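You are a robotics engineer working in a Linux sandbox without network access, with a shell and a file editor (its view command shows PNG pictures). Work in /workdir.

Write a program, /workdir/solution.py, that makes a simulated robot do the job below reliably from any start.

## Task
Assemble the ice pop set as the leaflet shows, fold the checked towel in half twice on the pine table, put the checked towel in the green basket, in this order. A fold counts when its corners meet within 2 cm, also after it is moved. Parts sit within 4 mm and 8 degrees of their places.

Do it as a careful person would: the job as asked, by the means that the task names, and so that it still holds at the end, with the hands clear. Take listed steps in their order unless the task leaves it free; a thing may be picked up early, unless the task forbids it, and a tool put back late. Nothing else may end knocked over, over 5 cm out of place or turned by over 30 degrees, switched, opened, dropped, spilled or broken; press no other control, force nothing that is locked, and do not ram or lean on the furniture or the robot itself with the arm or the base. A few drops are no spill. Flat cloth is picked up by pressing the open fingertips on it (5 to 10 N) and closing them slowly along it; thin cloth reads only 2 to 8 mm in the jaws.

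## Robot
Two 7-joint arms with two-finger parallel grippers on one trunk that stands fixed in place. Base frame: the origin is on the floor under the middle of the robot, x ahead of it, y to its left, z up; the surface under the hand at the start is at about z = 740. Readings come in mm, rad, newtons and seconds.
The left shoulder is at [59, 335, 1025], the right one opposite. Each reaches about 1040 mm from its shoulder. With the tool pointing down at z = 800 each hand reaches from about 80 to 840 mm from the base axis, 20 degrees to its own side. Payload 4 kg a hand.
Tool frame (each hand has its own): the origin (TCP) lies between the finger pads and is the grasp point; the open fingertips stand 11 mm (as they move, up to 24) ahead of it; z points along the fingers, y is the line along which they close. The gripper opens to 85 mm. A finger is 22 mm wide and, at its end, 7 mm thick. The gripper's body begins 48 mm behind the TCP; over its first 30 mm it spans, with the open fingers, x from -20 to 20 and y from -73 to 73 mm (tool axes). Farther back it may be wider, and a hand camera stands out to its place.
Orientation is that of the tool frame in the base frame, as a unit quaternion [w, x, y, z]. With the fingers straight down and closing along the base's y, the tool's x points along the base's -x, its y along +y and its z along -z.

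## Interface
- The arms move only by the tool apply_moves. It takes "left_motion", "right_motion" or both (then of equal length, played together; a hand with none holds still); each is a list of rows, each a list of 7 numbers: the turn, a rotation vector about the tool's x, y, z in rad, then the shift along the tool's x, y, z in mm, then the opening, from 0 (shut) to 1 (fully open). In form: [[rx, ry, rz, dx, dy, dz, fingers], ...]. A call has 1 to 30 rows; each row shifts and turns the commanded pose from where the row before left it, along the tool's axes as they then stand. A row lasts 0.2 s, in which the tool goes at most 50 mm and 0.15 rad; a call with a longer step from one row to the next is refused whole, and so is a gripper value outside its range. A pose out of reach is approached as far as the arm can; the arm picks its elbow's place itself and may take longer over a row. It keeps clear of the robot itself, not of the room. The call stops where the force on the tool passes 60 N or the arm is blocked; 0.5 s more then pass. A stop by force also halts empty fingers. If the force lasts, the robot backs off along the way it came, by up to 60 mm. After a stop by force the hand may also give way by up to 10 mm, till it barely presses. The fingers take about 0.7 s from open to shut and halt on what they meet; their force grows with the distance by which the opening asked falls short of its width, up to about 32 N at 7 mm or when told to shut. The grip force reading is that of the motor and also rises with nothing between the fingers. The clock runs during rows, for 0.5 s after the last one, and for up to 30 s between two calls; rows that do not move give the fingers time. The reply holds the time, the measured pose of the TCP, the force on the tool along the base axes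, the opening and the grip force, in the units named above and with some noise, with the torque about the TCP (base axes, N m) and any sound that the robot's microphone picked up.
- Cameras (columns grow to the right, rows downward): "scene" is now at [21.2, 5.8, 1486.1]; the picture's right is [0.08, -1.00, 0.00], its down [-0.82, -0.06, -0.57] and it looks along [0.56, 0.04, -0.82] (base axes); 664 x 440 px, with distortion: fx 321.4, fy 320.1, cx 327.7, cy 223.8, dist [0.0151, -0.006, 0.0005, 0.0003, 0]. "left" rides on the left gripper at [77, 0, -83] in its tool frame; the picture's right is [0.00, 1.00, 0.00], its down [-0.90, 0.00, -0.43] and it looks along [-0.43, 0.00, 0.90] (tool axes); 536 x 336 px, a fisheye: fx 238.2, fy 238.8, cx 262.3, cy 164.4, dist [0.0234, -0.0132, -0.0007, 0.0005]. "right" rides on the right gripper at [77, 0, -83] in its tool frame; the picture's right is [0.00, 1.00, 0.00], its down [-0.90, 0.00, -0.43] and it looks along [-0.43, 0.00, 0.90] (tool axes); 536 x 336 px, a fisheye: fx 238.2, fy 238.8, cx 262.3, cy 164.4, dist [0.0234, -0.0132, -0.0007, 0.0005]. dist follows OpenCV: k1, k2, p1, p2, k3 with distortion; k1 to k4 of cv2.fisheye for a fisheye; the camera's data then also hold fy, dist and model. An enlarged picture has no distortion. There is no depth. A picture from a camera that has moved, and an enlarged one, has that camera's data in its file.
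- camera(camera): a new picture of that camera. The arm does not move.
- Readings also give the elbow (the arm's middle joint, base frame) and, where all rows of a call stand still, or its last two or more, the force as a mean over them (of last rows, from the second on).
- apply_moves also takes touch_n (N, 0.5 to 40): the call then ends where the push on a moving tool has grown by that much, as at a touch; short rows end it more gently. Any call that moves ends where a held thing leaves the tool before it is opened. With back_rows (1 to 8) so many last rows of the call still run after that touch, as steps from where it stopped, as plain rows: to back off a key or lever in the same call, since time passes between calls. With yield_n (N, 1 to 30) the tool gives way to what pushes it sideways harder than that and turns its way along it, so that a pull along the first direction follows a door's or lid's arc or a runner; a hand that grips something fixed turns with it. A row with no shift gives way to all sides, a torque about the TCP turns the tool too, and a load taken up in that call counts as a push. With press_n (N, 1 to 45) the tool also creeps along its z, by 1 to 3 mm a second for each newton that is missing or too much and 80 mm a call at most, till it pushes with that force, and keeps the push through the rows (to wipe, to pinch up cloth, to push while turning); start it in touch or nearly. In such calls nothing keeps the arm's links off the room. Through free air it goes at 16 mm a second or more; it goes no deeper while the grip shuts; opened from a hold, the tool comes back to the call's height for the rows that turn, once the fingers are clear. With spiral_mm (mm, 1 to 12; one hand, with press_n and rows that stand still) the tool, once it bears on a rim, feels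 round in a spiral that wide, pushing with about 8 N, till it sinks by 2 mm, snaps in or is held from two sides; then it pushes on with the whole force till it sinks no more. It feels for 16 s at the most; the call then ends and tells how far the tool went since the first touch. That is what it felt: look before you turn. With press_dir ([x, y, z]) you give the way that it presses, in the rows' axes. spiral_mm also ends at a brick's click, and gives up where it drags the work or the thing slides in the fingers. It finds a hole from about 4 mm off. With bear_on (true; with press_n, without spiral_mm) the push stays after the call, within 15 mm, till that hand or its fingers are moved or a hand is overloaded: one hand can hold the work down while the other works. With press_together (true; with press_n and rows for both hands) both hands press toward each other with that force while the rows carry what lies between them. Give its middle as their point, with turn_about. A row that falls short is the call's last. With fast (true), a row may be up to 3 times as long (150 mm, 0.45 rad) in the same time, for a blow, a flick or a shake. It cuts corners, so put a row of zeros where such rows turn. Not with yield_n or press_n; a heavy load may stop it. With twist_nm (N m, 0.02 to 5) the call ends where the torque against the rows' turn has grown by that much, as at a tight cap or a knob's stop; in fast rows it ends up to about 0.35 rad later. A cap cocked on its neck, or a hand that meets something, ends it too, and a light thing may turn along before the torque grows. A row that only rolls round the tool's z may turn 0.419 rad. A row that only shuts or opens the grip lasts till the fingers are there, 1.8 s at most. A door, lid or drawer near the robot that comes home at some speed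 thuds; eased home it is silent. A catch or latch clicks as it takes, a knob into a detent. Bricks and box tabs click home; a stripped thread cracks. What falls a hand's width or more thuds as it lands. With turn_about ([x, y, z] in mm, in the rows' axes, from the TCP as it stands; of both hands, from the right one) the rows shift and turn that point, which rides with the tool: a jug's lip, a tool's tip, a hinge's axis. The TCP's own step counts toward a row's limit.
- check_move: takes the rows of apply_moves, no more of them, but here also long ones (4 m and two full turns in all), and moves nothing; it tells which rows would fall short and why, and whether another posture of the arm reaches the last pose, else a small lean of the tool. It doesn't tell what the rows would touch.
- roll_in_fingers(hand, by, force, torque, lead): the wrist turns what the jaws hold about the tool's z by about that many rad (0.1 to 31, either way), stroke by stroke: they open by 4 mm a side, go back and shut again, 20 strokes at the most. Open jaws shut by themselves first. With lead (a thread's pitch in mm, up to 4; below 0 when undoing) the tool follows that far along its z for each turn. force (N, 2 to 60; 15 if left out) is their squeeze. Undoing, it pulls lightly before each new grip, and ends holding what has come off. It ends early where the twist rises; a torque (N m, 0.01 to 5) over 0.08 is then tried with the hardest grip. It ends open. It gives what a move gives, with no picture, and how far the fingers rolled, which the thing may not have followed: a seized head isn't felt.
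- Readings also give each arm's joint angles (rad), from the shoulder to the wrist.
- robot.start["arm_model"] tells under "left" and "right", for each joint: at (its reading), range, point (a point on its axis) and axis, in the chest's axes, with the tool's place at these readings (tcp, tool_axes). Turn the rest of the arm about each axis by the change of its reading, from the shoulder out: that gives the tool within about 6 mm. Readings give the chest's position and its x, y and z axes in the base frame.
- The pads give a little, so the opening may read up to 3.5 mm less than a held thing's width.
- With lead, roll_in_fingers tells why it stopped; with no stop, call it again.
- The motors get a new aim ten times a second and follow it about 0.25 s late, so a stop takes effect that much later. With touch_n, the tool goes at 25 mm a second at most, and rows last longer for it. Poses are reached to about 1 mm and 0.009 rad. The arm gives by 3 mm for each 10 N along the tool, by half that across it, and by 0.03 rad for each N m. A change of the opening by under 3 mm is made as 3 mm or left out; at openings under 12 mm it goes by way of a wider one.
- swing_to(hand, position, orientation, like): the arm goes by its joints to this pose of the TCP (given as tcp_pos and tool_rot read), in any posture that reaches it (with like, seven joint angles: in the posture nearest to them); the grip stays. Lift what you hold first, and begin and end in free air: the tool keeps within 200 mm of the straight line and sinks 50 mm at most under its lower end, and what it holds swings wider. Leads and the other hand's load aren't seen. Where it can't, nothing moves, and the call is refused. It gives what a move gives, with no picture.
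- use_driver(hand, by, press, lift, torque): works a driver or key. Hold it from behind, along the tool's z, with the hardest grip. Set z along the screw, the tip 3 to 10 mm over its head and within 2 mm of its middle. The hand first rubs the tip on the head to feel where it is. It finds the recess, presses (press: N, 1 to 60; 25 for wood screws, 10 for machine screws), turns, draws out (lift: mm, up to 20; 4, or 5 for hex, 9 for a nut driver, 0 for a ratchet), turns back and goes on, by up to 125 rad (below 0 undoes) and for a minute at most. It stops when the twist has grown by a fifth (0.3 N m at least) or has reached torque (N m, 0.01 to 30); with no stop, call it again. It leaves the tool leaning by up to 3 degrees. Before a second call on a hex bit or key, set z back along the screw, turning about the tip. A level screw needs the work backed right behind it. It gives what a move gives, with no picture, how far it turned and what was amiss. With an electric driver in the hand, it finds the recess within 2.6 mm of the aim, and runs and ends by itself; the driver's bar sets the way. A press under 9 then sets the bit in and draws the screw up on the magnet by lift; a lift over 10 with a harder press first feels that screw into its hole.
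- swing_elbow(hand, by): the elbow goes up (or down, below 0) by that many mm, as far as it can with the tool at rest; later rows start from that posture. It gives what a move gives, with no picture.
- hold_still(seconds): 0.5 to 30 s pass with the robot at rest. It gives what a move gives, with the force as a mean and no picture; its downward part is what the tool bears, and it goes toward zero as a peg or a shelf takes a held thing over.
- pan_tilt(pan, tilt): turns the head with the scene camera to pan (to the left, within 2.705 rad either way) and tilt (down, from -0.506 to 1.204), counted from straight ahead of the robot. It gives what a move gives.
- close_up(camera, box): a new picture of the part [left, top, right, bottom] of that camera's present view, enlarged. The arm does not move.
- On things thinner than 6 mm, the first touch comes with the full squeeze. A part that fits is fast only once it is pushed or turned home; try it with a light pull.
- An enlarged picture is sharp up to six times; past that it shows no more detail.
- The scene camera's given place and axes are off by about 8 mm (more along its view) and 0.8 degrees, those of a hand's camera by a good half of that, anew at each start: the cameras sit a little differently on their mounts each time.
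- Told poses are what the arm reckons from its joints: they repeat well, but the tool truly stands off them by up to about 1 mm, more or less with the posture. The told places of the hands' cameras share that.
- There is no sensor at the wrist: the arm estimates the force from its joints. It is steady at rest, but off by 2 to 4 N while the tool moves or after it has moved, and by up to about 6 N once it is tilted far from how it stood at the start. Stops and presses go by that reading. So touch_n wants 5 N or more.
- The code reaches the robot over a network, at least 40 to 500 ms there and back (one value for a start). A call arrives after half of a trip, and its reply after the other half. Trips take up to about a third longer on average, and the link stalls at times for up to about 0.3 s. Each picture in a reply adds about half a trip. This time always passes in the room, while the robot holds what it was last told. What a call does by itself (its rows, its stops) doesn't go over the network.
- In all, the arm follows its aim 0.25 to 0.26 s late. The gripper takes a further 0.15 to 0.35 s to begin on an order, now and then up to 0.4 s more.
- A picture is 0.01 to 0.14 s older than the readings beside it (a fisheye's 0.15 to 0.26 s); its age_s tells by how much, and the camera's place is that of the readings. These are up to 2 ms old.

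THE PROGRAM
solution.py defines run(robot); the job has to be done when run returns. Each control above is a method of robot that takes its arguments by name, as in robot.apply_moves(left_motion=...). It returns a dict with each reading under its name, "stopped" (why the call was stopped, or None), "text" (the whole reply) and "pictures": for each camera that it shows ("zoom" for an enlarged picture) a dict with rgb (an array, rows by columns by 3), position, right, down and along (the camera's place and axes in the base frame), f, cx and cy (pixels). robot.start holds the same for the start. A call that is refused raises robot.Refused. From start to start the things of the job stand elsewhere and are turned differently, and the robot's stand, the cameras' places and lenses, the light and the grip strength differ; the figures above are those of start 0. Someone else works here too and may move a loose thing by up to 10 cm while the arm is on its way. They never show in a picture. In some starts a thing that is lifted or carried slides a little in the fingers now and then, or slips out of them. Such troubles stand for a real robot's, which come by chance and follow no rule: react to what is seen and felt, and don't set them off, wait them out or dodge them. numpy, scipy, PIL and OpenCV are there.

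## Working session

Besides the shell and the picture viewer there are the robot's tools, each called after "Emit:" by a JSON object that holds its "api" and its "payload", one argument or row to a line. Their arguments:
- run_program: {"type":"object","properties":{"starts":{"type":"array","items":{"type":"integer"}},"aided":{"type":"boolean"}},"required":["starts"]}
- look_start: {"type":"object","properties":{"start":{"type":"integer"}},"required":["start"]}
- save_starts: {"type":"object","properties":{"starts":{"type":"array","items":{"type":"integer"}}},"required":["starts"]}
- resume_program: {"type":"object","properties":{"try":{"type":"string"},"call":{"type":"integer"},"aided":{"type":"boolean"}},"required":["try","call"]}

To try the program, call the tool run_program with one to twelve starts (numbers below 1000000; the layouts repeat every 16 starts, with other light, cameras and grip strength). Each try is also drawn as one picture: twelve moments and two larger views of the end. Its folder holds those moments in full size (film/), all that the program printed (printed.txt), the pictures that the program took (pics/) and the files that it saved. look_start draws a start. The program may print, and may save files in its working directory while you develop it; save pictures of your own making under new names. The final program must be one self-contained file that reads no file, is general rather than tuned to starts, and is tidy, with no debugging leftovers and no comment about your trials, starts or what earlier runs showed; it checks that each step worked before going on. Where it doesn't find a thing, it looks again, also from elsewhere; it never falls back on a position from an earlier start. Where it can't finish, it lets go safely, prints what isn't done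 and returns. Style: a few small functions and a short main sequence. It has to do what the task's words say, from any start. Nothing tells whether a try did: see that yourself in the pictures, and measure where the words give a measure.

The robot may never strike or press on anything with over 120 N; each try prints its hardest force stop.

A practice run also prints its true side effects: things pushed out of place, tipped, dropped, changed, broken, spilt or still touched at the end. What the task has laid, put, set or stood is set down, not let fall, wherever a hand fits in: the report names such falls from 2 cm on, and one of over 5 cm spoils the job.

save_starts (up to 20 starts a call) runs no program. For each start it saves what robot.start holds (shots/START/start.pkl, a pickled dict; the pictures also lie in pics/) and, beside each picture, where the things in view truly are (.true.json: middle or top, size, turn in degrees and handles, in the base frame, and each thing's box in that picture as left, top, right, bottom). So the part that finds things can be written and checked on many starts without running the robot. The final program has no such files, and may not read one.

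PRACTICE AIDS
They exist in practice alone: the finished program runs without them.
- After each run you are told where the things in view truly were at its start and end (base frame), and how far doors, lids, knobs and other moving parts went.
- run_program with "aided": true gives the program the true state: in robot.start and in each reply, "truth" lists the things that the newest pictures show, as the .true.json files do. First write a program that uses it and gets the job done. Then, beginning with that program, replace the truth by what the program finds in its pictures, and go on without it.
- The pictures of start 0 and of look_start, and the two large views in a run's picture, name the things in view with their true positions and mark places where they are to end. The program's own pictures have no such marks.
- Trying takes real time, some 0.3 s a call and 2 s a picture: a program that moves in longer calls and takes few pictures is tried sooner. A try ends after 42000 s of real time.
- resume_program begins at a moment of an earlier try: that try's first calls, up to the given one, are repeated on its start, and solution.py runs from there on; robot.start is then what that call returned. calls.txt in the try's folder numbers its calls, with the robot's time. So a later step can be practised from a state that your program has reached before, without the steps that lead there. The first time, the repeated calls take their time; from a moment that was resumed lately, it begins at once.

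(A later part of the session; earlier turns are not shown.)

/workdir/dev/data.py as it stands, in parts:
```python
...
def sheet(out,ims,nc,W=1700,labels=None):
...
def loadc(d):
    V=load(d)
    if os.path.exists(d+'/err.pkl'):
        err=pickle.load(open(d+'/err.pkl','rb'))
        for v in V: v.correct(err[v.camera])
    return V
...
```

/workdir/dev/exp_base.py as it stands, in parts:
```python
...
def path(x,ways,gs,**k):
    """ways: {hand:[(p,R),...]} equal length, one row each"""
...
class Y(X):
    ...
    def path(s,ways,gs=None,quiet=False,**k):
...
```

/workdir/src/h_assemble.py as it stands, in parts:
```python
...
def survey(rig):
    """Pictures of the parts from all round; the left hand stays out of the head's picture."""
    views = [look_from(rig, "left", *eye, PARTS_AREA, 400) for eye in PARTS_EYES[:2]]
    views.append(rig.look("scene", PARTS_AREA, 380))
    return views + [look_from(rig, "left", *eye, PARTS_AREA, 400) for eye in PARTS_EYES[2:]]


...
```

Emit:
{"api": "run_program", "payload": {
  "starts": [33,34,37,38,40,42,43,44,46,47,51,61],
  "aided": true
}}

```text
start 33: the program ran to its end; ended at 403 s after 289 calls; force stops 0; side effects: none; picture: runs/012_start33/film.png
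truly, at the start (base frame, mm): ice pop rack middle [307.0, 303.0, 765.0], turned -87.0 degrees; ice pop mold middle [440.0, 407.0, 780.0], turned -75.0 degrees; red pop stick middle [627.0, 205.0, 784.0], turned 101.0 degrees; ice pop mold middle [498.0, 361.0, 790.0], turned 28.0 degrees; orange pop stick middle [438.0, 292.0, 769.0], turned -46.0 degrees; ice pop mold middle [558.0, 265.0, 790.0], turned -58.0 degrees; green pop stick middle [640.0, 114.0, 784.0], turned 66.0 degrees; ice pop mold middle [379.0, 116.0, 780.0], turned 138.0 degrees; purple pop stick middle [600.0, 392.0, 784.0], turned 140.0 degrees; small yellow funnel middle [550.0, 136.0, 772.0], turned 109.0 degrees; checked towel middle [417.0, -188.0, 741.0], its own corners [[248.0, 49.0, 741.0], [278.0, -441.0, 744.0], [585.0, -427.0, 741.0], [563.0, 65.0, 741.0]], 98% lying open; pine table top [660.0, 455.0, 740.0], turned 90.0 degrees; towel basket top [812.0, -161.0, 744.0], turned -98.0 degrees; drying board middle [500.0, 270.0, 771.0], turned -90.0 degrees; white clothespin middle [430.0, 495.0, 748.0], turned -87.0 degrees; green basket middle [812.0, -161.0, 765.0], turned -98.0 degrees
truly, at the end (base frame, mm): ice pop rack middle [306.0, 304.0, 765.0], turned -87.0 degrees; ice pop mold middle [307.0, 401.0, 788.0], turned -65.0 degrees; red pop stick middle [307.0, 402.0, 818.0], turned 66.0 degrees; ice pop mold middle [310.0, 355.0, 788.0], turned 38.0 degrees; orange pop stick middle [309.0, 355.0, 818.0], turned 15.0 degrees; ice pop mold middle [313.0, 309.0, 788.0], turned -19.0 degrees; green pop stick middle [312.0, 309.0, 818.0], turned -51.0 degrees; ice pop mold middle [314.0, 263.0, 788.0], turned 81.0 degrees; purple pop stick middle [314.0, 263.0, 818.0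], turned 90.0 degrees; small yellow funnel middle [317.0, 213.0, 774.0], turned -7.0 degrees; checked towel middle [417.0, -188.0, 741.0], its own corners [[248.0, 49.0, 741.0], [278.0, -441.0, 744.0], [585.0, -427.0, 741.0], [563.0, 65.0, 741.0]], 98% lying open; pine table top [660.0, 455.0, 740.0], turned 90.0 degrees; towel basket top [812.0, -161.0, 744.0], turned -98.0 degrees; blue tub middle [555.0, 495.0, 762.0], turned -90.0 degrees; white clothespin middle [430.0, 495.0, 748.0], turned -87.0 degrees; green clothespin middle [370.0, 495.0, 748.0], turned -95.0 degrees

start 34: the program ran to its end; ended at 320 s after 258 calls; force stops 0; side effects: pop stick green is still touched; picture: runs/012_start34/film.png
truly, at the start (base frame, mm): ice pop rack middle [406.0, 126.0, 765.0], turned -92.0 degrees; ice pop mold middle [750.0, 244.0, 780.0], turned 81.0 degrees; red pop stick middle [552.0, 25.0, 784.0], turned -161.0 degrees; ice pop mold middle [781.0, 120.0, 780.0], turned -37.0 degrees; orange pop stick middle [730.0, 179.0, 784.0], turned 86.0 degrees; ice pop mold middle [572.0, 168.0, 790.0], turned -124.0 degrees; green pop stick middle [605.0, 90.0, 769.0], turned -130.0 degrees; ice pop mold middle [719.0, -17.0, 780.0], turned -30.0 degrees; purple pop stick middle [592.0, 237.0, 769.0], turned 83.0 degrees; small yellow funnel middle [501.0, 329.0, 766.0], turned -177.0 degrees; checked towel middle [524.0, -266.0, 741.0], its own corners [[373.0, -18.0, 741.0], [367.0, -508.0, 744.0], [674.0, -517.0, 741.0], [688.0, -24.0, 741.0]], 99% lying open; pine table top [760.0, 355.0, 740.0], turned 90.0 degrees; towel basket top [948.0, -230.0, 744.0], turned -115.0 degrees; drying board middle [600.0, 170.0, 771.0], turned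 -90.0 degrees; white clothespin middle [530.0, 395.0, 748.0], turned -87.0 degrees; green clothespin middle [470.0, 395.0, 748.0], turned -95.0 degrees
truly, at the end (base frame, mm): ice pop rack middle [405.0, 127.0, 765.0], turned -92.0 degrees; ice pop mold middle [411.0, 132.0, 788.0], turned 93.0 degrees; red pop stick middle [415.0, 224.0, 818.0], turned -165.0 degrees; ice pop mold middle [415.0, 224.0, 788.0], turned 25.0 degrees; orange pop stick middle [413.0, 178.0, 818.0], turned 120.0 degrees; ice pop mold middle [409.0, 86.0, 788.0], turned -127.0 degrees; green pop stick middle [411.0, 126.0, 825.0], turned 123.0 degrees; ice pop mold middle [414.0, 177.0, 788.0], turned 43.0 degrees; purple pop stick middle [592.0, 237.0, 769.0], turned 83.0 degrees; small yellow funnel middle [501.0, 329.0, 766.0], turned -177.0 degrees; checked towel middle [524.0, -266.0, 741.0], its own corners [[373.0, -18.0, 741.0], [367.0, -508.0, 744.0], [674.0, -517.0, 741.0], [688.0, -24.0, 741.0]], 99% lying open; pine table top [760.0, 355.0, 740.0], turned 90.0 degrees; towel basket top [948.0, -230.0, 744.0], turned -115.0 degrees; drying board middle [600.0, 170.0, 771.0], turned -90.0 degrees; red clothespin middle [410.0, 395.0, 748.0], turned -84.0 degrees; green clothespin middle [470.0, 395.0, 748.0], turned -95.0 degrees
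EXC

start 37: the program ran to its end; ended at 496 s after 345 calls; force stops 0; side effects: none; picture: runs/012_start37/film.png
truly, at the start (base frame, mm): ice pop rack middle [314.0, 304.0, 765.0], turned -96.0 degrees; ice pop mold middle [686.0, 149.0, 780.0], turned 141.0 degrees; red pop stick middle [547.0, 361.0, 769.0], turned -20.0 degrees; ice pop mold middle [677.0, 417.0, 780.0], turned 156.0 degrees; orange pop stick middle [432.0, 294.0, 769.0], turned -25.0 degrees; ice pop mold middle [446.0, 413.0, 780.0], turned -53.0 degrees; green pop stick middle [400.0, 118.0, 784.0], turned -79.0 degrees; ice pop mold middle [670.0, 266.0, 780.0], turned -139.0 degrees; purple pop stick middle [477.0, 220.0, 769.0], turned 120.0 degrees; small yellow funnel middle [473.0, 129.0, 771.0], turned 45.0 degrees; checked towel middle [426.0, -206.0, 741.0], its own corners [[262.0, 34.0, 741.0], [281.0, -456.0, 744.0], [588.0, -449.0, 741.0], [577.0, 44.0, 741.0]], 98% lying open; pine table top [660.0, 455.0, 740.0], turned 90.0 degrees; towel basket top [766.0, -121.0, 744.0], turned -94.0 degrees; blue tub middle [555.0, 495.0, 762.0], turned -90.0 degrees; drying board middle [500.0, 270.0, 771.0], turned -90.0 degrees; white clothespin middle [430.0, 495.0, 748.0], turned -87.0 degrees
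truly, at the end (base frame, mm): ice pop rack middle [314.0, 306.0, 765.0], turned -96.0 degrees; ice pop mold middle [331.0, 402.0, 788.0], turned -8.0 degrees; red pop stick middle [330.0, 402.0, 818.0], turned -56.0 degrees; ice pop mold middle [325.0, 355.0, 788.0], turned 75.0 degrees; orange pop stick middle [324.0, 355.0, 818.0], turned 28.0 degrees; ice pop mold middle [316.0, 264.0, 788.0], turned -111.0 degrees; green pop stick middle [321.0, 310.0, 818.0], turned -138.0 degrees; ice pop mold middle [321.0, 310.0, 788.0], turned 163.0 degrees; purple pop stick middle [315.0, 264.0, 818.0], turned 177.0 degrees; small yellow funnel middle [311.0, 214.0, 774.0], turned -70.0 degrees; checked towel middle [426.0, -206.0, 741.0], its own corners [[262.0, 34.0, 741.0], [281.0, -456.0, 744.0], [588.0, -449.0, 741.0], [577.0, 44.0, 741.0]], 98% lying open; pine table top [660.0, 455.0, 740.0], turned 90.0 degrees; towel basket top [766.0, -121.0, 744.0], turned -94.0 degrees; blue tub middle [555.0, 495.0, 762.0], turned -90.0 degrees; white clothespin middle [430.0, 495.0, 748.0], turned -87.0 degrees; green clothespin middle [370.0, 495.0, 748.0], turned -95.0 degrees
Looking again: the left hand was stopped (stopped in row 13 (left hand): the held thing left the tool; the commanded pose is now the measured one)

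start 38: the program ran to its end; ended at 483 s after 337 calls; force stops 0; side effects: none; picture: runs/012_start38/film.png
truly, at the start (base frame, mm): ice pop rack middle [306.0, 282.0, 765.0], turned -89.0 degrees; ice pop mold middle [660.0, 432.0, 780.0], turned 47.0 degrees; red pop stick middle [400.0, 205.0, 784.0], turned 105.0 degrees; ice pop mold middle [637.0, 369.0, 780.0], turned 91.0 degrees; orange pop stick middle [541.0, 379.0, 769.0], turned -38.0 degrees; ice pop mold middle [423.0, 451.0, 790.0], turned 41.0 degrees; green pop stick middle [640.0, 244.0, 784.0], turned 37.0 degrees; ice pop mold middle [505.0, 160.0, 780.0], turned -37.0 degrees; purple pop stick middle [534.0, 296.0, 769.0], turned 155.0 degrees; small yellow funnel middle [441.0, 347.0, 776.0], turned 0.0 degrees; checked towel middle [437.0, -145.0, 741.0], its own corners [[284.0, 103.0, 741.0], [281.0, -388.0, 744.0], [589.0, -395.0, 741.0], [599.0, 98.0, 741.0]], 98% lying open; pine table top [660.0, 505.0, 740.0], turned 90.0 degrees; towel basket top [767.0, -122.0, 744.0], turned -98.0 degrees; drying board middle [498.0, 332.0, 771.0], turned -90.0 degrees; green basket middle [767.0, -122.0, 765.0], turned -98.0 degrees; blue tub middle [555.0, 545.0, 762.0], turned -90.0 degrees
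truly, at the end (base frame, mm): ice pop rack middle [306.0, 282.0, 765.0], turned -90.0 degrees; ice pop mold middle [311.0, 286.0, 788.0], turned 115.0 degrees; red pop stick middle [311.0, 379.0, 818.0], turned 67.0 degrees; ice pop mold middle [312.0, 379.0, 788.0], turned 67.0 degrees; orange pop stick middle [311.0, 333.0, 818.0], turned -5.0 degrees; ice pop mold middle [312.0, 333.0, 788.0], turned 48.0 degrees; green pop stick middle [310.0, 287.0, 818.0], turned -16.0 degrees; ice pop mold middle [311.0, 241.0, 788.0], turned -97.0 degrees; purple pop stick middle [311.0, 241.0, 818.0], turned -58.0 degrees; small yellow funnel middle [312.0, 191.0, 774.0], turned -103.0 degrees; checked towel middle [437.0, -145.0, 741.0], its own corners [[284.0, 103.0, 741.0], [281.0, -388.0, 744.0], [589.0, -395.0, 741.0], [599.0, 98.0, 741.0]], 98% lying open; pine table top [660.0, 505.0, 740.0], turned 90.0 degrees; towel basket top [767.0, -122.0, 744.0], turned -98.0 degrees; blue tub middle [555.0, 545.0, 762.0], turned -90.0 degrees; white clothespin middle [430.0, 545.0, 748.0], turned -87.0 degrees; drying board middle [498.0, 332.0, 771.0], turned -90.0 degrees

start 40: the program ran to its end; ended at 475 s after 382 calls; force stops 0; side effects: none; picture: runs/012_start40/film.png
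truly, at the start (base frame, mm): ice pop rack middle [378.0, 357.0, 765.0], turned -85.0 degrees; ice pop mold middle [556.0, 310.0, 790.0], turned -139.0 degrees; red pop stick middle [602.0, 394.0, 769.0], turned -108.0 degrees; ice pop mold middle [476.0, 444.0, 790.0], turned -90.0 degrees; orange pop stick middle [628.0, 479.0, 769.0], turned -132.0 degrees; ice pop mold middle [616.0, 106.0, 757.0], turned -171.0 degrees; green pop stick middle [690.0, 337.0, 784.0], turned 155.0 degrees; ice pop mold middle [602.0, 210.0, 756.0], turned 180.0 degrees; purple pop stick middle [515.0, 216.0, 784.0], turned -177.0 degrees; small yellow funnel middle [481.0, 367.0, 776.0], turned 29.0 degrees; checked towel middle [478.0, -110.0, 741.0], its own corners [[332.0, 141.0, 741.0], [316.0, -349.0, 744.0], [623.0, -364.0, 741.0], [646.0, 129.0, 741.0]], 97% lying open; pine table top [710.0, 555.0, 740.0], turned 90.0 degrees; towel basket top [809.0, -71.0, 744.0], turned -84.0 degrees; drying board middle [550.0, 370.0, 771.0], turned -90.0 degrees; white clothespin middle [480.0, 595.0, 748.0], turned -87.0 degrees; green clothespin middle [420.0, 595.0, 748.0], turned -95.0 degrees
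truly, at the end (base frame, mm): ice pop rack middle [378.0, 357.0, 765.0], turned -85.0 degrees; ice pop mold middle [388.0, 316.0, 788.0], turned -142.0 degrees; red pop stick middle [377.0, 452.0, 818.0], turned 29.0 degrees; ice pop mold middle [384.0, 362.0, 788.0], turned -91.0 degrees; orange pop stick middle [380.0, 408.0, 818.0], turned 100.0 degrees; ice pop mold middle [380.0, 407.0, 788.0], turned -113.0 degrees; green pop stick middle [384.0, 362.0, 818.0], turned 159.0 degrees; ice pop mold middle [377.0, 453.0, 788.0], turned -161.0 degrees; purple pop stick middle [388.0, 316.0, 818.0], turned -173.0 degrees; small yellow funnel middle [392.0, 266.0, 774.0], turned -86.0 degrees; checked towel middle [478.0, -110.0, 741.0], its own corners [[332.0, 141.0, 741.0], [316.0, -349.0, 744.0], [623.0, -364.0, 741.0], [646.0, 129.0, 741.0]], 97% lying open; pine table top [710.0, 555.0, 740.0], turned 90.0 degrees; towel basket top [809.0, -71.0, 744.0], turned -84.0 degrees; drying board middle [550.0, 370.0, 771.0], turned -90.0 degrees; white clothespin middle [480.0, 595.0, 748.0], turned -87.0 degrees; blue tub middle [605.0, 595.0, 762.0], turned -90.0 degrees
Looking again: the left hand was stopped (stopped in row 14 (left hand): the held thing left the tool; the commanded pose is now the measured one)
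Looking again: the left hand was stopped (stopped in row 19 (left hand): the held thing left the tool; the commanded pose is now the measured one)

start 42: the program ran to its end; ended at 436 s after 289 calls; force stops 0; side effects: none; picture: runs/012_start42/film.png
truly, at the start (base frame, mm): ice pop rack middle [363.0, 212.0, 765.0], turned -85.0 degrees; ice pop mold middle [482.0, 318.0, 790.0], turned -55.0 degrees; red pop stick middle [651.0, 99.0, 784.0], turned -171.0 degrees; ice pop mold middle [613.0, 37.0, 780.0], turned -177.0 degrees; orange pop stick middle [668.0, 353.0, 784.0], turned 172.0 degrees; ice pop mold middle [531.0, 65.0, 780.0], turned 122.0 degrees; green pop stick middle [461.0, 90.0, 784.0], turned -20.0 degrees; ice pop mold middle [473.0, 259.0, 790.0], turned -159.0 degrees; purple pop stick middle [687.0, 185.0, 784.0], turned 173.0 degrees; small yellow funnel middle [572.0, 160.0, 776.0], turned 64.0 degrees; checked towel middle [475.0, -230.0, 741.0], its own corners [[341.0, 28.0, 741.0], [302.0, -461.0, 745.0], [608.0, -490.0, 741.0], [655.0, 1.0, 741.0]], 98% lying open; pine table top [710.0, 405.0, 740.0], turned 90.0 degrees; towel basket top [804.0, -199.0, 744.0], turned -85.0 degrees; drying board middle [550.0, 220.0, 771.0], turned -90.0 degrees; white clothespin middle [480.0, 445.0, 748.0], turned -87.0 degrees; green clothespin middle [420.0, 445.0, 748.0], turned -95.0 degrees
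truly, at the end (base frame, mm): ice pop rack middle [363.0, 214.0, 765.0], turned -85.0 degrees; ice pop mold middle [360.0, 311.0, 788.0], turned -51.0 degrees; red pop stick middle [360.0, 311.0, 818.0], turned -167.0 degrees; ice pop mold middle [364.0, 265.0, 788.0], turned -120.0 degrees; orange pop stick middle [365.0, 265.0, 818.0], turned -176.0 degrees; ice pop mold middle [368.0, 218.0, 788.0], turned 126.0 degrees; green pop stick middle [368.0, 219.0, 818.0], turned -17.0 degrees; ice pop mold middle [372.0, 173.0, 788.0], turned -161.0 degrees; purple pop stick middle [373.0, 173.0, 818.0], turned 163.0 degrees; small yellow funnel middle [377.0, 123.0, 774.0], turned -82.0 degrees; checked towel middle [475.0, -230.0, 741.0], its own corners [[341.0, 28.0, 741.0], [302.0, -461.0, 745.0], [608.0, -490.0, 741.0], [655.0, 1.0, 741.0]], 98% lying open; pine table top [710.0, 405.0, 740.0], turned 90.0 degrees; towel basket top [804.0, -199.0, 744.0], turned -85.0 degrees; white clothespin middle [480.0, 445.0, 748.0], turned -87.0 degrees; blue tub middle [605.0, 445.0, 762.0], turned -90.0 degrees; green clothespin middle [420.0, 445.0, 748.0], turned -95.0 degrees

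start 43: the program ran to its end; ended at 464 s after 373 calls; force stops 0; side effects: none; picture: runs/012_start43/film.png
truly, at the start (base frame, mm): ice pop rack middle [276.0, 319.0, 765.0], turned -93.0 degrees; ice pop mold middle [463.0, 409.0, 790.0], turned -123.0 degrees; red pop stick middle [587.0, 152.0, 784.0], turned 134.0 degrees; ice pop mold middle [386.0, 354.0, 790.0], turned 24.0 degrees; orange pop stick middle [389.0, 417.0, 769.0], turned 170.0 degrees; ice pop mold middle [602.0, 317.0, 780.0], turned -52.0 degrees; green pop stick middle [547.0, 243.0, 759.0], turned 85.0 degrees; ice pop mold middle [466.0, 174.0, 780.0], turned -125.0 degrees; purple pop stick middle [565.0, 393.0, 784.0], turned -128.0 degrees; small yellow funnel middle [382.0, 258.0, 776.0], turned -90.0 degrees; checked towel middle [381.0, -118.0, 741.0], its own corners [[219.0, 124.0, 741.0], [234.0, -366.0, 745.0], [541.0, -363.0, 741.0], [534.0, 131.0, 741.0]], 98% lying open; pine table top [610.0, 505.0, 740.0], turned 90.0 degrees; towel basket top [709.0, -132.0, 744.0], turned -81.0 degrees; blue tub middle [505.0, 545.0, 762.0], turned -90.0 degrees; white clothespin middle [380.0, 545.0, 748.0], turned -87.0 degrees; green clothespin middle [320.0, 545.0, 748.0], turned -95.0 degrees
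truly, at the end (base frame, mm): ice pop rack middle [275.0, 321.0, 765.0], turned -93.0 degrees; ice pop mold middle [283.0, 371.0, 788.0], turned -121.0 degrees; red pop stick middle [285.0, 417.0, 818.0], turned 106.0 degrees; ice pop mold middle [280.0, 325.0, 788.0], turned 20.0 degrees; orange pop stick middle [282.0, 371.0, 818.0], turned -12.0 degrees; ice pop mold middle [285.0, 416.0, 788.0], turned -123.0 degrees; green pop stick middle [280.0, 325.0, 818.0], turned -137.0 degrees; ice pop mold middle [278.0, 279.0, 788.0], turned 179.0 degrees; purple pop stick middle [277.0, 279.0, 818.0], turned 176.0 degrees; small yellow funnel middle [275.0, 229.0, 774.0], turned 171.0 degrees; checked towel middle [381.0, -118.0, 741.0], its own corners [[219.0, 124.0, 741.0], [234.0, -366.0, 745.0], [541.0, -363.0, 741.0], [534.0, 131.0, 741.0]], 98% lying open; pine table top [610.0, 505.0, 740.0], turned 90.0 degrees; towel basket top [709.0, -132.0, 744.0], turned -81.0 degrees; blue tub middle [505.0, 545.0, 762.0], turned -90.0 degrees; drying board middle [450.0, 320.0, 771.0], turned -90.0 degrees; white clothespin middle [380.0, 545.0, 748.0], turned -87.0 degrees
Looking again: the left hand was stopped (stopped in row 16 (left hand): the held thing left the tool; the commanded pose is now the measured one)
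Looking again: no part for the next step was found or could be gripped
Looking again: no part for the next step was found or could be gripped

start 44: the program ran to its end; ended at 324 s after 288 calls; force stops 0; side effects: none; picture: runs/012_start44/film.png
truly, at the start (base frame, mm): ice pop rack middle [306.0, 298.0, 765.0], turned -88.0 degrees; ice pop mold middle [421.0, 338.0, 790.0], turned 21.0 degrees; red pop stick middle [572.0, 289.0, 798.0], turned -90.0 degrees; ice pop mold middle [489.0, 431.0, 790.0], turned 101.0 degrees; orange pop stick middle [498.0, 290.0, 769.0], turned -154.0 degrees; ice pop mold middle [550.0, 207.0, 790.0], turned -163.0 degrees; green pop stick middle [634.0, 385.0, 784.0], turned -127.0 degrees; ice pop mold middle [366.0, 400.0, 773.0], turned -75.0 degrees; purple pop stick middle [628.0, 254.0, 784.0], turned -78.0 degrees; small yellow funnel middle [396.0, 208.0, 772.0], turned 78.0 degrees; checked towel middle [421.0, -100.0, 741.0], its own corners [[259.0, 141.0, 741.0], [275.0, -349.0, 744.0], [582.0, -344.0, 741.0], [573.0, 149.0, 741.0]], 98% lying open; pine table top [660.0, 505.0, 740.0], turned 90.0 degrees; towel basket top [847.0, -78.0, 744.0], turned -114.0 degrees; drying board middle [500.0, 320.0, 771.0], turned -90.0 degrees; blue tub middle [555.0, 545.0, 762.0], turned -90.0 degrees; white clothespin middle [430.0, 545.0, 748.0], turned -87.0 degrees
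truly, at the end (base frame, mm): ice pop rack middle [305.0, 298.0, 765.0], turned -88.0 degrees; ice pop mold middle [311.0, 303.0, 788.0], turned 61.0 degrees; red pop stick middle [308.0, 394.0, 818.0], turned -131.0 degrees; ice pop mold middle [309.0, 348.0, 788.0], turned 101.0 degrees; orange pop stick middle [308.0, 348.0, 818.0], turned -1.0 degrees; ice pop mold middle [312.0, 256.0, 788.0], turned 139.0 degrees; green pop stick middle [311.0, 302.0, 818.0], turned -179.0 degrees; ice pop mold middle [308.0, 393.0, 788.0], turned 8.0 degrees; purple pop stick middle [312.0, 256.0, 818.0], turned -130.0 degrees; small yellow funnel middle [315.0, 207.0, 774.0], turned 31.0 degrees; checked towel middle [421.0, -100.0, 741.0], its own corners [[259.0, 141.0, 741.0], [275.0, -349.0, 744.0], [582.0, -344.0, 741.0], [573.0, 149.0, 741.0]], 98% lying open; pine table top [660.0, 505.0, 740.0], turned 90.0 degrees; towel basket top [847.0, -78.0, 744.0], turned -114.0 degrees; blue tub middle [555.0, 545.0, 762.0], turned -90.0 degrees; white clothespin middle [430.0, 545.0, 748.0], turned -87.0 degrees; drying board middle [500.0, 320.0, 771.0], turned -90.0 degrees

start 46: the program ran to its end; ended at 342 s after 290 calls; force stops 0; side effects: none; picture: runs/012_start46/film.png
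truly, at the start (base frame, mm): ice pop rack middle [382.0, 342.0, 765.0], turned -80.0 degrees; ice pop mold middle [495.0, 436.0, 790.0], turned 50.0 degrees; red pop stick middle [548.0, 308.0, 769.0], turned 157.0 degrees; ice pop mold middle [736.0, 290.0, 780.0], turned 147.0 degrees; orange pop stick middle [691.0, 430.0, 784.0], turned -84.0 degrees; ice pop mold middle [489.0, 345.0, 790.0], turned 76.0 degrees; green pop stick middle [679.0, 215.0, 784.0], turned 169.0 degrees; ice pop mold middle [540.0, 166.0, 780.0], turned -55.0 degrees; purple pop stick middle [616.0, 428.0, 798.0], turned -5.0 degrees; small yellow funnel middle [482.0, 258.0, 776.0], turned -90.0 degrees; checked towel middle [482.0, -157.0, 741.0], its own corners [[343.0, 98.0, 741.0], [314.0, -391.0, 744.0], [620.0, -415.0, 741.0], [657.0, 77.0, 741.0]], 98% lying open; pine table top [710.0, 505.0, 740.0], turned 90.0 degrees; towel basket top [779.0, -96.0, 744.0], turned -94.0 degrees; drying board middle [550.0, 320.0, 771.0], turned -90.0 degrees; white clothespin middle [480.0, 545.0, 748.0], turned -87.0 degrees; green clothespin middle [420.0, 545.0, 748.0], turned -95.0 degrees
truly, at the end (base frame, mm): ice pop rack middle [380.0, 341.0, 765.0], turned -80.0 degrees; ice pop mold middle [376.0, 391.0, 788.0], turned 61.0 degrees; red pop stick middle [367.0, 437.0, 818.0], turned 30.0 degrees; ice pop mold middle [368.0, 437.0, 788.0], turned 66.0 degrees; orange pop stick middle [376.0, 391.0, 818.0], turned -82.0 degrees; ice pop mold middle [384.0, 346.0, 788.0], turned 87.0 degrees; green pop stick middle [384.0, 346.0, 818.0], turned 178.0 degrees; ice pop mold middle [393.0, 300.0, 788.0], turned -53.0 degrees; purple pop stick middle [392.0, 300.0, 818.0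], turned 1.0 degrees; small yellow funnel middle [402.0, 252.0, 774.0], turned 158.0 degrees; checked towel middle [482.0, -157.0, 741.0], its own corners [[343.0, 98.0, 741.0], [314.0, -391.0, 744.0], [620.0, -415.0, 741.0], [657.0, 77.0, 741.0]], 98% lying open; pine table top [710.0, 505.0, 740.0], turned 90.0 degrees; towel basket top [779.0, -96.0, 744.0], turned -94.0 degrees; white clothespin middle [480.0, 545.0, 748.0], turned -87.0 degrees; blue tub middle [605.0, 545.0, 762.0], turned -90.0 degrees; green clothespin middle [420.0, 545.0, 748.0], turned -95.0 degrees

start 47: the program ran to its end; ended at 382 s after 322 calls; force stops 0; side effects: none; picture: runs/012_start47/film.png
truly, at the start (base frame, mm): ice pop rack middle [414.0, 252.0, 765.0], turned -112.0 degrees; ice pop mold middle [690.0, 59.0, 780.0], turned 100.0 degrees; red pop stick middle [538.0, 172.0, 769.0], turned 100.0 degrees; ice pop mold middle [745.0, 178.0, 780.0], turned -146.0 degrees; orange pop stick middle [656.0, 140.0, 769.0], turned 176.0 degrees; ice pop mold middle [599.0, 159.0, 790.0], turned -134.0 degrees; green pop stick middle [586.0, 84.0, 784.0], turned -149.0 degrees; ice pop mold middle [467.0, 67.0, 780.0], turned -4.0 degrees; purple pop stick middle [736.0, 350.0, 784.0], turned 109.0 degrees; small yellow funnel middle [540.0, 291.0, 776.0], turned -47.0 degrees; checked towel middle [511.0, -223.0, 741.0], its own corners [[355.0, 22.0, 741.0], [359.0, -468.0, 744.0], [666.0, -470.0, 741.0], [669.0, 23.0, 741.0]], 96% lying open; pine table top [760.0, 405.0, 740.0], turned 90.0 degrees; towel basket top [930.0, -151.0, 744.0], turned -67.0 degrees; drying board middle [600.0, 220.0, 771.0], turned -90.0 degrees; green clothespin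 middle [470.0, 445.0, 748.0], turned -95.0 degrees; white clothespin middle [530.0, 445.0, 748.0], turned -87.0 degrees
truly, at the end (base frame, mm): ice pop rack middle [414.0, 252.0, 765.0], turned -112.0 degrees; ice pop mold middle [454.0, 339.0, 788.0], turned 129.0 degrees; red pop stick middle [455.0, 339.0, 818.0], turned 17.0 degrees; ice pop mold middle [438.0, 296.0, 788.0], turned -109.0 degrees; orange pop stick middle [438.0, 297.0, 818.0], turned -71.0 degrees; ice pop mold middle [405.0, 211.0, 788.0], turned -134.0 degrees; green pop stick middle [422.0, 253.0, 818.0], turned -149.0 degrees; ice pop mold middle [421.0, 254.0, 788.0], turned -5.0 degrees; purple pop stick middle [404.0, 211.0, 818.0], turned 124.0 degrees; small yellow funnel middle [385.0, 165.0, 774.0], turned 165.0 degrees; checked towel middle [511.0, -223.0, 741.0], its own corners [[355.0, 22.0, 741.0], [359.0, -468.0, 744.0], [666.0, -470.0, 741.0], [669.0, 23.0, 741.0]], 96% lying open; pine table top [760.0, 405.0, 740.0], turned 90.0 degrees; towel basket top [930.0, -151.0, 744.0], turned -67.0 degrees; white clothespin middle [530.0, 445.0, 748.0], turned -87.0 degrees; green clothespin middle [470.0, 445.0, 748.0], turned -95.0 degrees; red clothespin middle [410.0, 445.0, 748.0], turned -84.0 degrees

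start 51: the program ran to its end; ended at 458 s after 338 calls; force stops 0; side effects: none; picture: runs/012_start51/film.png
truly, at the start (base frame, mm): ice pop rack middle [264.0, 204.0, 765.0], turned -91.0 degrees; ice pop mold middle [610.0, 233.0, 780.0], turned -69.0 degrees; red pop stick middle [386.0, 233.0, 769.0], turned -73.0 degrees; ice pop mold middle [460.0, 287.0, 790.0], turned 135.0 degrees; orange pop stick middle [584.0, 325.0, 784.0], turned 105.0 degrees; ice pop mold middle [378.0, 27.0, 780.0], turned 172.0 degrees; green pop stick middle [498.0, 216.0, 769.0], turned -83.0 degrees; ice pop mold middle [356.0, 365.0, 780.0], turned 13.0 degrees; purple pop stick middle [578.0, 137.0, 784.0], turned 82.0 degrees; small yellow funnel middle [371.0, 303.0, 776.0], turned -7.0 degrees; checked towel middle [376.0, -237.0, 741.0], its own corners [[225.0, 11.0, 741.0], [219.0, -479.0, 744.0], [526.0, -488.0, 741.0], [540.0, 5.0, 741.0]], 98% lying open; pine table top [610.0, 405.0, 740.0], turned 90.0 degrees; towel basket top [719.0, -198.0, 744.0], turned -92.0 degrees; drying board middle [450.0, 220.0, 771.0], turned -90.0 degrees; green basket middle [719.0, -198.0, 765.0], turned -92.0 degrees; blue tub middle [505.0, 445.0, 762.0], turned -90.0 degrees
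truly, at the end (base frame, mm): ice pop rack middle [264.0, 204.0, 765.0], turned -92.0 degrees; ice pop mold middle [269.0, 209.0, 788.0], turned 152.0 degrees; red pop stick middle [272.0, 300.0, 818.0], turned 17.0 degrees; ice pop mold middle [268.0, 162.0, 788.0], turned 64.0 degrees; orange pop stick middle [272.0, 255.0, 818.0], turned 50.0 degrees; ice pop mold middle [272.0, 255.0, 788.0], turned -122.0 degrees; green pop stick middle [269.0, 209.0, 818.0], turned -54.0 degrees; ice pop mold middle [273.0, 300.0, 788.0], turned -5.0 degrees; purple pop stick middle [268.0, 162.0, 818.0], turned 13.0 degrees; small yellow funnel middle [267.0, 112.0, 774.0], turned -100.0 degrees; checked towel middle [376.0, -237.0, 741.0], its own corners [[225.0, 11.0, 741.0], [219.0, -479.0, 744.0], [526.0, -488.0, 741.0], [540.0, 5.0, 741.0]], 98% lying open; pine table top [610.0, 405.0, 740.0], turned 90.0 degrees; towel basket top [719.0, -198.0, 744.0], turned -92.0 degrees; blue tub middle [505.0, 445.0, 762.0], turned -90.0 degrees; white clothespin middle [380.0, 445.0, 748.0], turned -87.0 degrees; green clothespin middle [320.0, 445.0, 748.0], turned -95.0 degrees
Looking again: the green part is no longer there

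start 61: the program ran to its end; ended at 345 s after 289 calls; force stops 0; side effects: none; picture: runs/012_start61/film.png
truly, at the start (base frame, mm): ice pop rack middle [319.0, 228.0, 765.0], turned 97.0 degrees; ice pop mold middle [636.0, 154.0, 780.0], turned -162.0 degrees; red pop stick middle [470.0, 138.0, 784.0], turned 71.0 degrees; ice pop mold middle [434.0, 212.0, 790.0], turned 114.0 degrees; orange pop stick middle [641.0, 259.0, 784.0], turned -93.0 degrees; ice pop mold middle [567.0, 417.0, 781.0], turned -3.0 degrees; green pop stick middle [418.0, 389.0, 759.0], turned 161.0 degrees; ice pop mold middle [415.0, 76.0, 757.0], turned 88.0 degrees; purple pop stick middle [612.0, 322.0, 784.0], turned 63.0 degrees; small yellow funnel middle [414.0, 286.0, 776.0], turned -45.0 degrees; checked towel middle [425.0, -176.0, 741.0], its own corners [[252.0, 57.0, 741.0], [291.0, -431.0, 744.0], [597.0, -412.0, 741.0], [566.0, 80.0, 741.0]], 98% lying open; pine table top [660.0, 455.0, 740.0], turned 90.0 degrees; towel basket top [801.0, -102.0, 744.0], turned -80.0 degrees; drying board middle [489.0, 265.0, 771.0], turned -91.0 degrees; white clothespin middle [430.0, 495.0, 748.0], turned -87.0 degrees; green clothespin middle [370.0, 495.0, 748.0], turned -95.0 degrees
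truly, at the end (base frame, mm): ice pop rack middle [318.0, 228.0, 765.0], turned 97.0 degrees; ice pop mold middle [325.0, 131.0, 788.0], turned -162.0 degrees; red pop stick middle [324.0, 132.0, 818.0], turned 71.0 degrees; ice pop mold middle [319.0, 177.0, 788.0], turned 150.0 degrees; orange pop stick middle [319.0, 177.0, 818.0], turned -86.0 degrees; ice pop mold middle [313.0, 224.0, 788.0], turned 151.0 degrees; green pop stick middle [313.0, 223.0, 818.0], turned -26.0 degrees; ice pop mold middle [307.0, 268.0, 788.0], turned 74.0 degrees; purple pop stick middle [306.0, 268.0, 818.0], turned -5.0 degrees; small yellow funnel middle [300.0, 318.0, 774.0], turned -53.0 degrees; checked towel middle [425.0, -176.0, 741.0], its own corners [[252.0, 57.0, 741.0], [291.0, -431.0, 744.0], [597.0, -412.0, 741.0], [566.0, 80.0, 741.0]], 98% lying open; pine table top [660.0, 455.0, 740.0], turned 90.0 degrees; towel basket top [801.0, -102.0, 744.0], turned -80.0 degrees; blue tub middle [555.0, 495.0, 762.0], turned -90.0 degrees; white clothespin middle [430.0, 495.0, 748.0], turned -87.0 degrees; green clothespin middle [370.0, 495.0, 748.0], turned -95.0 degrees
```

```bash
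cd /workdir
tail -22 runs/012_start34/out.txt | cut -c1-250; for s in 33 37 38 40 42 43 44 46 47 51 61; do echo == $s; grep -h "held_part\|MISHAP\|lower False\|apply\|check\|swing\|seat None\|pick_up False\|is_seated False" runs/012_start$s/out.txt | sed 's/; the commanded.*//; s/F \[.*\] w/w/' | cut -c1-180 | awk '!/held_part/ || /[ \[-]([4-9]|[1-9][0-9])\.[0-9 \]]/'; done
```

```text
    transfer(rig, bench)
    ~~~~~~~~^^^^^^^^^^^^
  File "solution.py", line 1168, in g
    try: r=f(*a,**k)
           ~^^^^^^^^
  File "solution.py", line 1086, in transfer
    set_aside(rig, bench)
    ~~~~~~~~~^^^^^^^^^^^^
  File "solution.py", line 1168, in g
    try: r=f(*a,**k)
           ~^^^^^^^^
  File "solution.py", line 1071, in set_aside
    spot, R = bench.free_spot(20 * UP)[0], rig.aim["left"][1]
              ~~~~~~~~~~~~~~~^^^^^^^^^
  File "solution.py", line 869, in free_spot
    return max(((spot, others.query(spot + points)[0].min()) for spot in spots), key=lambda pair: pair[1])
  File "solution.py", line 869, in <genexpr>
    return max(((spot, others.query(spot + points)[0].min()) for spot in spots), key=lambda pair: pair[1])
                       ^^^^^^^^^^^^^^^^^^^^^^^^^^^^^^^^^^
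AttributeError: 'float' object has no attribute 'min'

END 320.1
== 33
== 37
  318.4 put_down apply l [420.1 245.8 954.4] w 4.4 0.1 q [ 0.7  0.7 -0.1  1.6  0.7  1.6  1. ] stopped in row 13 (left hand): the held thing left the tool
318 !! MISHAP in put_down the left hand was stopped (stopped in row 13 (left hand): the held thing left the tool
408 #110 pick_up True red seat None c0.7 13>19 w14:14.4 g16.6
442 #125 held_part slid [ 3.01 -1.02  2.5 ] [-0.  4.  0.]
== 38
313 #89 pick_up True orange seat None c1.1 19>18 w14:14.8 g30.0
385 #110 pick_up True purple seat None c1.1 8>18 w8:7.5 g43.9
== 40
  290.8 put_down apply l [506.  455.4 953.5] w 6.4 0.1 q [-0.8  0.7 -0.1  1.4 -0.5  1.5  0.1] heard: thud stopped in row 14 (left hand): the held thing left the tool
291 !! MISHAP in put_down the left hand was stopped (stopped in row 14 (left hand): the held thing left the tool
342 #110 pick_up True orange seat None c6.2 23>30 w40:39.6 g27.7
364 #119 pick_up False orange seat 5 c2.1 24>48 w14:26.5 g0.1
  414.5 put_down apply l [475.4 277.  954.2] w 4.4 0.1 q [-0.2  0.4 -0.4  1.7  0.2  1.1  1. ] heard: thud stopped in row 19 (left hand): the held thing left the tool
414 !! MISHAP in put_down the left hand was stopped (stopped in row 19 (left hand): the held thing left the tool
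== 42
== 43
274 #101 pick_up True green seat None c0.3 10>19 w14:14.7 g22.2
  279.2 put_down apply l [513.  401.6 954.7] w 6.4 0.0 q [ 0.5  0.6  0.7  1.5 -0.   1.2 -1.4] heard: thud stopped in row 16 (left hand): the held thing left the tool
279 !! MISHAP in put_down the left hand was stopped (stopped in row 16 (left hand): the held thing left the tool
296 !! MISHAP in transfer no part for the next step was found or could be gripped
326 !! MISHAP in transfer no part for the next step was found or could be gripped
385 #122 pick_up True green seat None c2.0 19>21 w14:14.7 g27.9
== 44
306 #119 held_part slid [-1.06  2.84 -0.52] [ 4. -2. -1.]
== 46
322 #119 held_part slid [-3.6  -1.04 -1.66] [ 0. -6.  0.]
== 47
59 #14 is_seated False mol 455,337,791 t2 s16 e-144.1,177.6,0.8 T0 dev 4.1
294 #101 pick_up True orange seat None c1.5 17>18 w14:14.4 g19.4
314 #110 pick_up False orange seat 5 c1.3 44>24 w14:26.1 g0.0
== 51
282 !! MISHAP in pick_up the green part is no longer there
372 #110 pick_up True green seat None c1.1 44>8 w8:7.5 g24.9
== 61
  check: left hand would fall short: row 11, 12, 13, 14, 15 (row 11: joint 1, 6 at its end (1 is at the shoulder); short by 7.0 mm and 0.052 rad; another posture of the arm reaches
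  57.4 survey swing l [ 520.3  130.8 1108.2] w 85.3 0.0 q [0.6 0.6 0.  0.9 0.3 1.8 1. ] 
```

```bash
cd /workdir; grep -v "^  File\|^    " runs/012_start34/out.txt | tail -26 | cut -c1-200 | head -22; echo; sed -n '/^279 !!/,/^385/p' runs/012_start43/out.txt | grep -v is_seated | cut -c1-250; grep -h "take_stock" runs/012_start{37,40,51}/out.txt | grep -v "filled \[\]" | cut -c1-250
cat > /tmp/t.py <<'E'
import sys; sys.path.insert(0,'/workdir/dev')
from data import *
V=loadc('runs/012_start43'); I=[i for i,v in enumerate(V) if v.tag=='survey']
ims=[V[I[8]].rgb,V[I[11]].rgb,V[I[20]].rgb]
V=loadc('runs/012_start34'); ims+=[v.rgb for v in V[-3:]]
sheet('a.png',ims,3,1600)
E
python3 /tmp/t.py
```

```text
257 #83 put_down rac 404,127,740 t0 s65 e-0.6,-0.4,0.5 T0
257 #86 is_seated True ora 415,177,818 t5 s64 e2.0,-1.2,0.4 T0 dev 2.8
268 #89 measure gre 604,89,770 t90 s75 e-1.2,-0.8,1.0 T90 75
276 #89 pick_up True green seat 6 c2.8 43>48 w14:14.5 g17.8
282 #95 measure gre 494,131,916 t1 s65 e-0.2,2.7,1.5 T0 65/63/66/64/66/28
282 #95 held_part slid [ 1.76 -1.79 -0.98] [ 0.  1. -0.]
289 #95 lower False d[ 0.34 -0.86  5.52] F[1.  0.7 1.9]
293 #101 measure gre 494,131,917 t1 s67 e-0.4,1.5,1.7 T1 67/63/67/63/67/38
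293 #101 held_part slid [ 0.64  0.25 -0.64] [-0. -0.  0.]
299 #101 lower False d[-0.23 -0.67  6.85] F[ 1.2 -0.2  1.5]
303 #107 measure gre 494,131,917 t0 s64 e-0.3,2.5,1.5 T1 64/65/64/65/64/40
303 #107 held_part slid [-1.29 -0.59  0.1 ] [-0. -1.  0.]
310 #107 lower False d[ 0.9  -1.13  6.46] F[ 2.6 -0.5  2.4]
313 #113 measure gre 492,131,917 t1 s65 e-0.8,2.9,1.7 T2 65/62/66/62/65/34
313 #113 held_part slid [-0.1   0.29 -0.68] [ 0. -1. -0.]
320 #113 lower False d[-0.15 -0.91  6.74] F[ 2.1 -0.6  2. ]
320 !! MISHAP in put_down the part would not go in
Traceback (most recent call last):
<run_path>.Mishap: the part would not go in

During handling of the above exception, another exception occurred:


279 !! MISHAP in put_down the left hand was stopped (stopped in row 16 (left hand): the held thing left the tool; the commanded pose is now the measured one)
296 #107 take_stock filled [7, 5, 4, 3, 2, 1, 0] rac 272,321,740 t0 s53 e-2.5,0.1,0.5 T0 | fun 381,257,776 t1 s65 e-1.0,-0.8,-0.4 T0
296 !! MISHAP in transfer no part for the next step was found or could be gripped
326 #113 take_stock filled [7, 5, 4, 3, 2, 1, 0] rac 272,321,740 t0 s52 e-2.5,0.1,0.5 T0 | fun 381,257,776 t1 s64 e-0.6,-0.6,-0.4 T0
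326 !! MISHAP in transfer no part for the next step was found or could be gripped
355 #119 take_stock filled [7, 5, 4, 3, 2, 1, 0] rac 273,321,740 t0 s54 e-2.5,0.3,0.5 T0 | gre 319,440,764 t115 s75 e-1.0,0.8,0.8 T115 | fun 381,258,776 t1 s64 e-0.6,-0.4,-0.4 T0
378 #122 measure gre 319,438,764 t115 s74 e-0.8,-0.7,1.2 T115 74
385 #122 pick_up True green seat None c2.0 19>21 w14:14.7 g27.9
344 #95 take_stock filled [6, 5, 3, 2, 1, 0] rac 313,307,740 t0 s49 e-0.5,2.4,0.5 T0 | red 547,362,769 t91 s77 e0.4,0.7,-0.0 T90 | pur 354,286,758 t81 s73 e0.1,2.3,0.2 T81 | fun 473,131,770 t16 s71 e0.2,1.6,-0.9 T16
314 #107 take_stock filled [7, 6, 4, 3, 2, 1, 0] rac 378,357,740 t0 s60 e-0.1,0.4,0.5 T0 | ora 417,410,762 t119 s63 e1.1,-1.3,-0.5 T115 | fun 481,368,772 t1 s63 e0.5,0.9,-3.6 T0
437 #140 take_stock filled [7, 6, 5, 4, 3, 2, 1, 0] rac 378,358,740 t0 s62 e0.1,0.5,0.5 T0 | fun 478,306,774 t1 s64 e0.6,-0.6,-1.9 T0
309 #95 take_stock filled [7, 5, 3, 2, 1, 0] rac 263,205,740 t0 s49 e-0.7,1.2,0.5 T0 | red 386,233,770 t90 s73 e-0.0,0.4,1.1 T90 | gre 428,209,774 t115 s80 e-0.9,-0.0,0.9 T115 | fun 371,305,775 t3 s65 e-0.4,1.5,-1.3 T0
```

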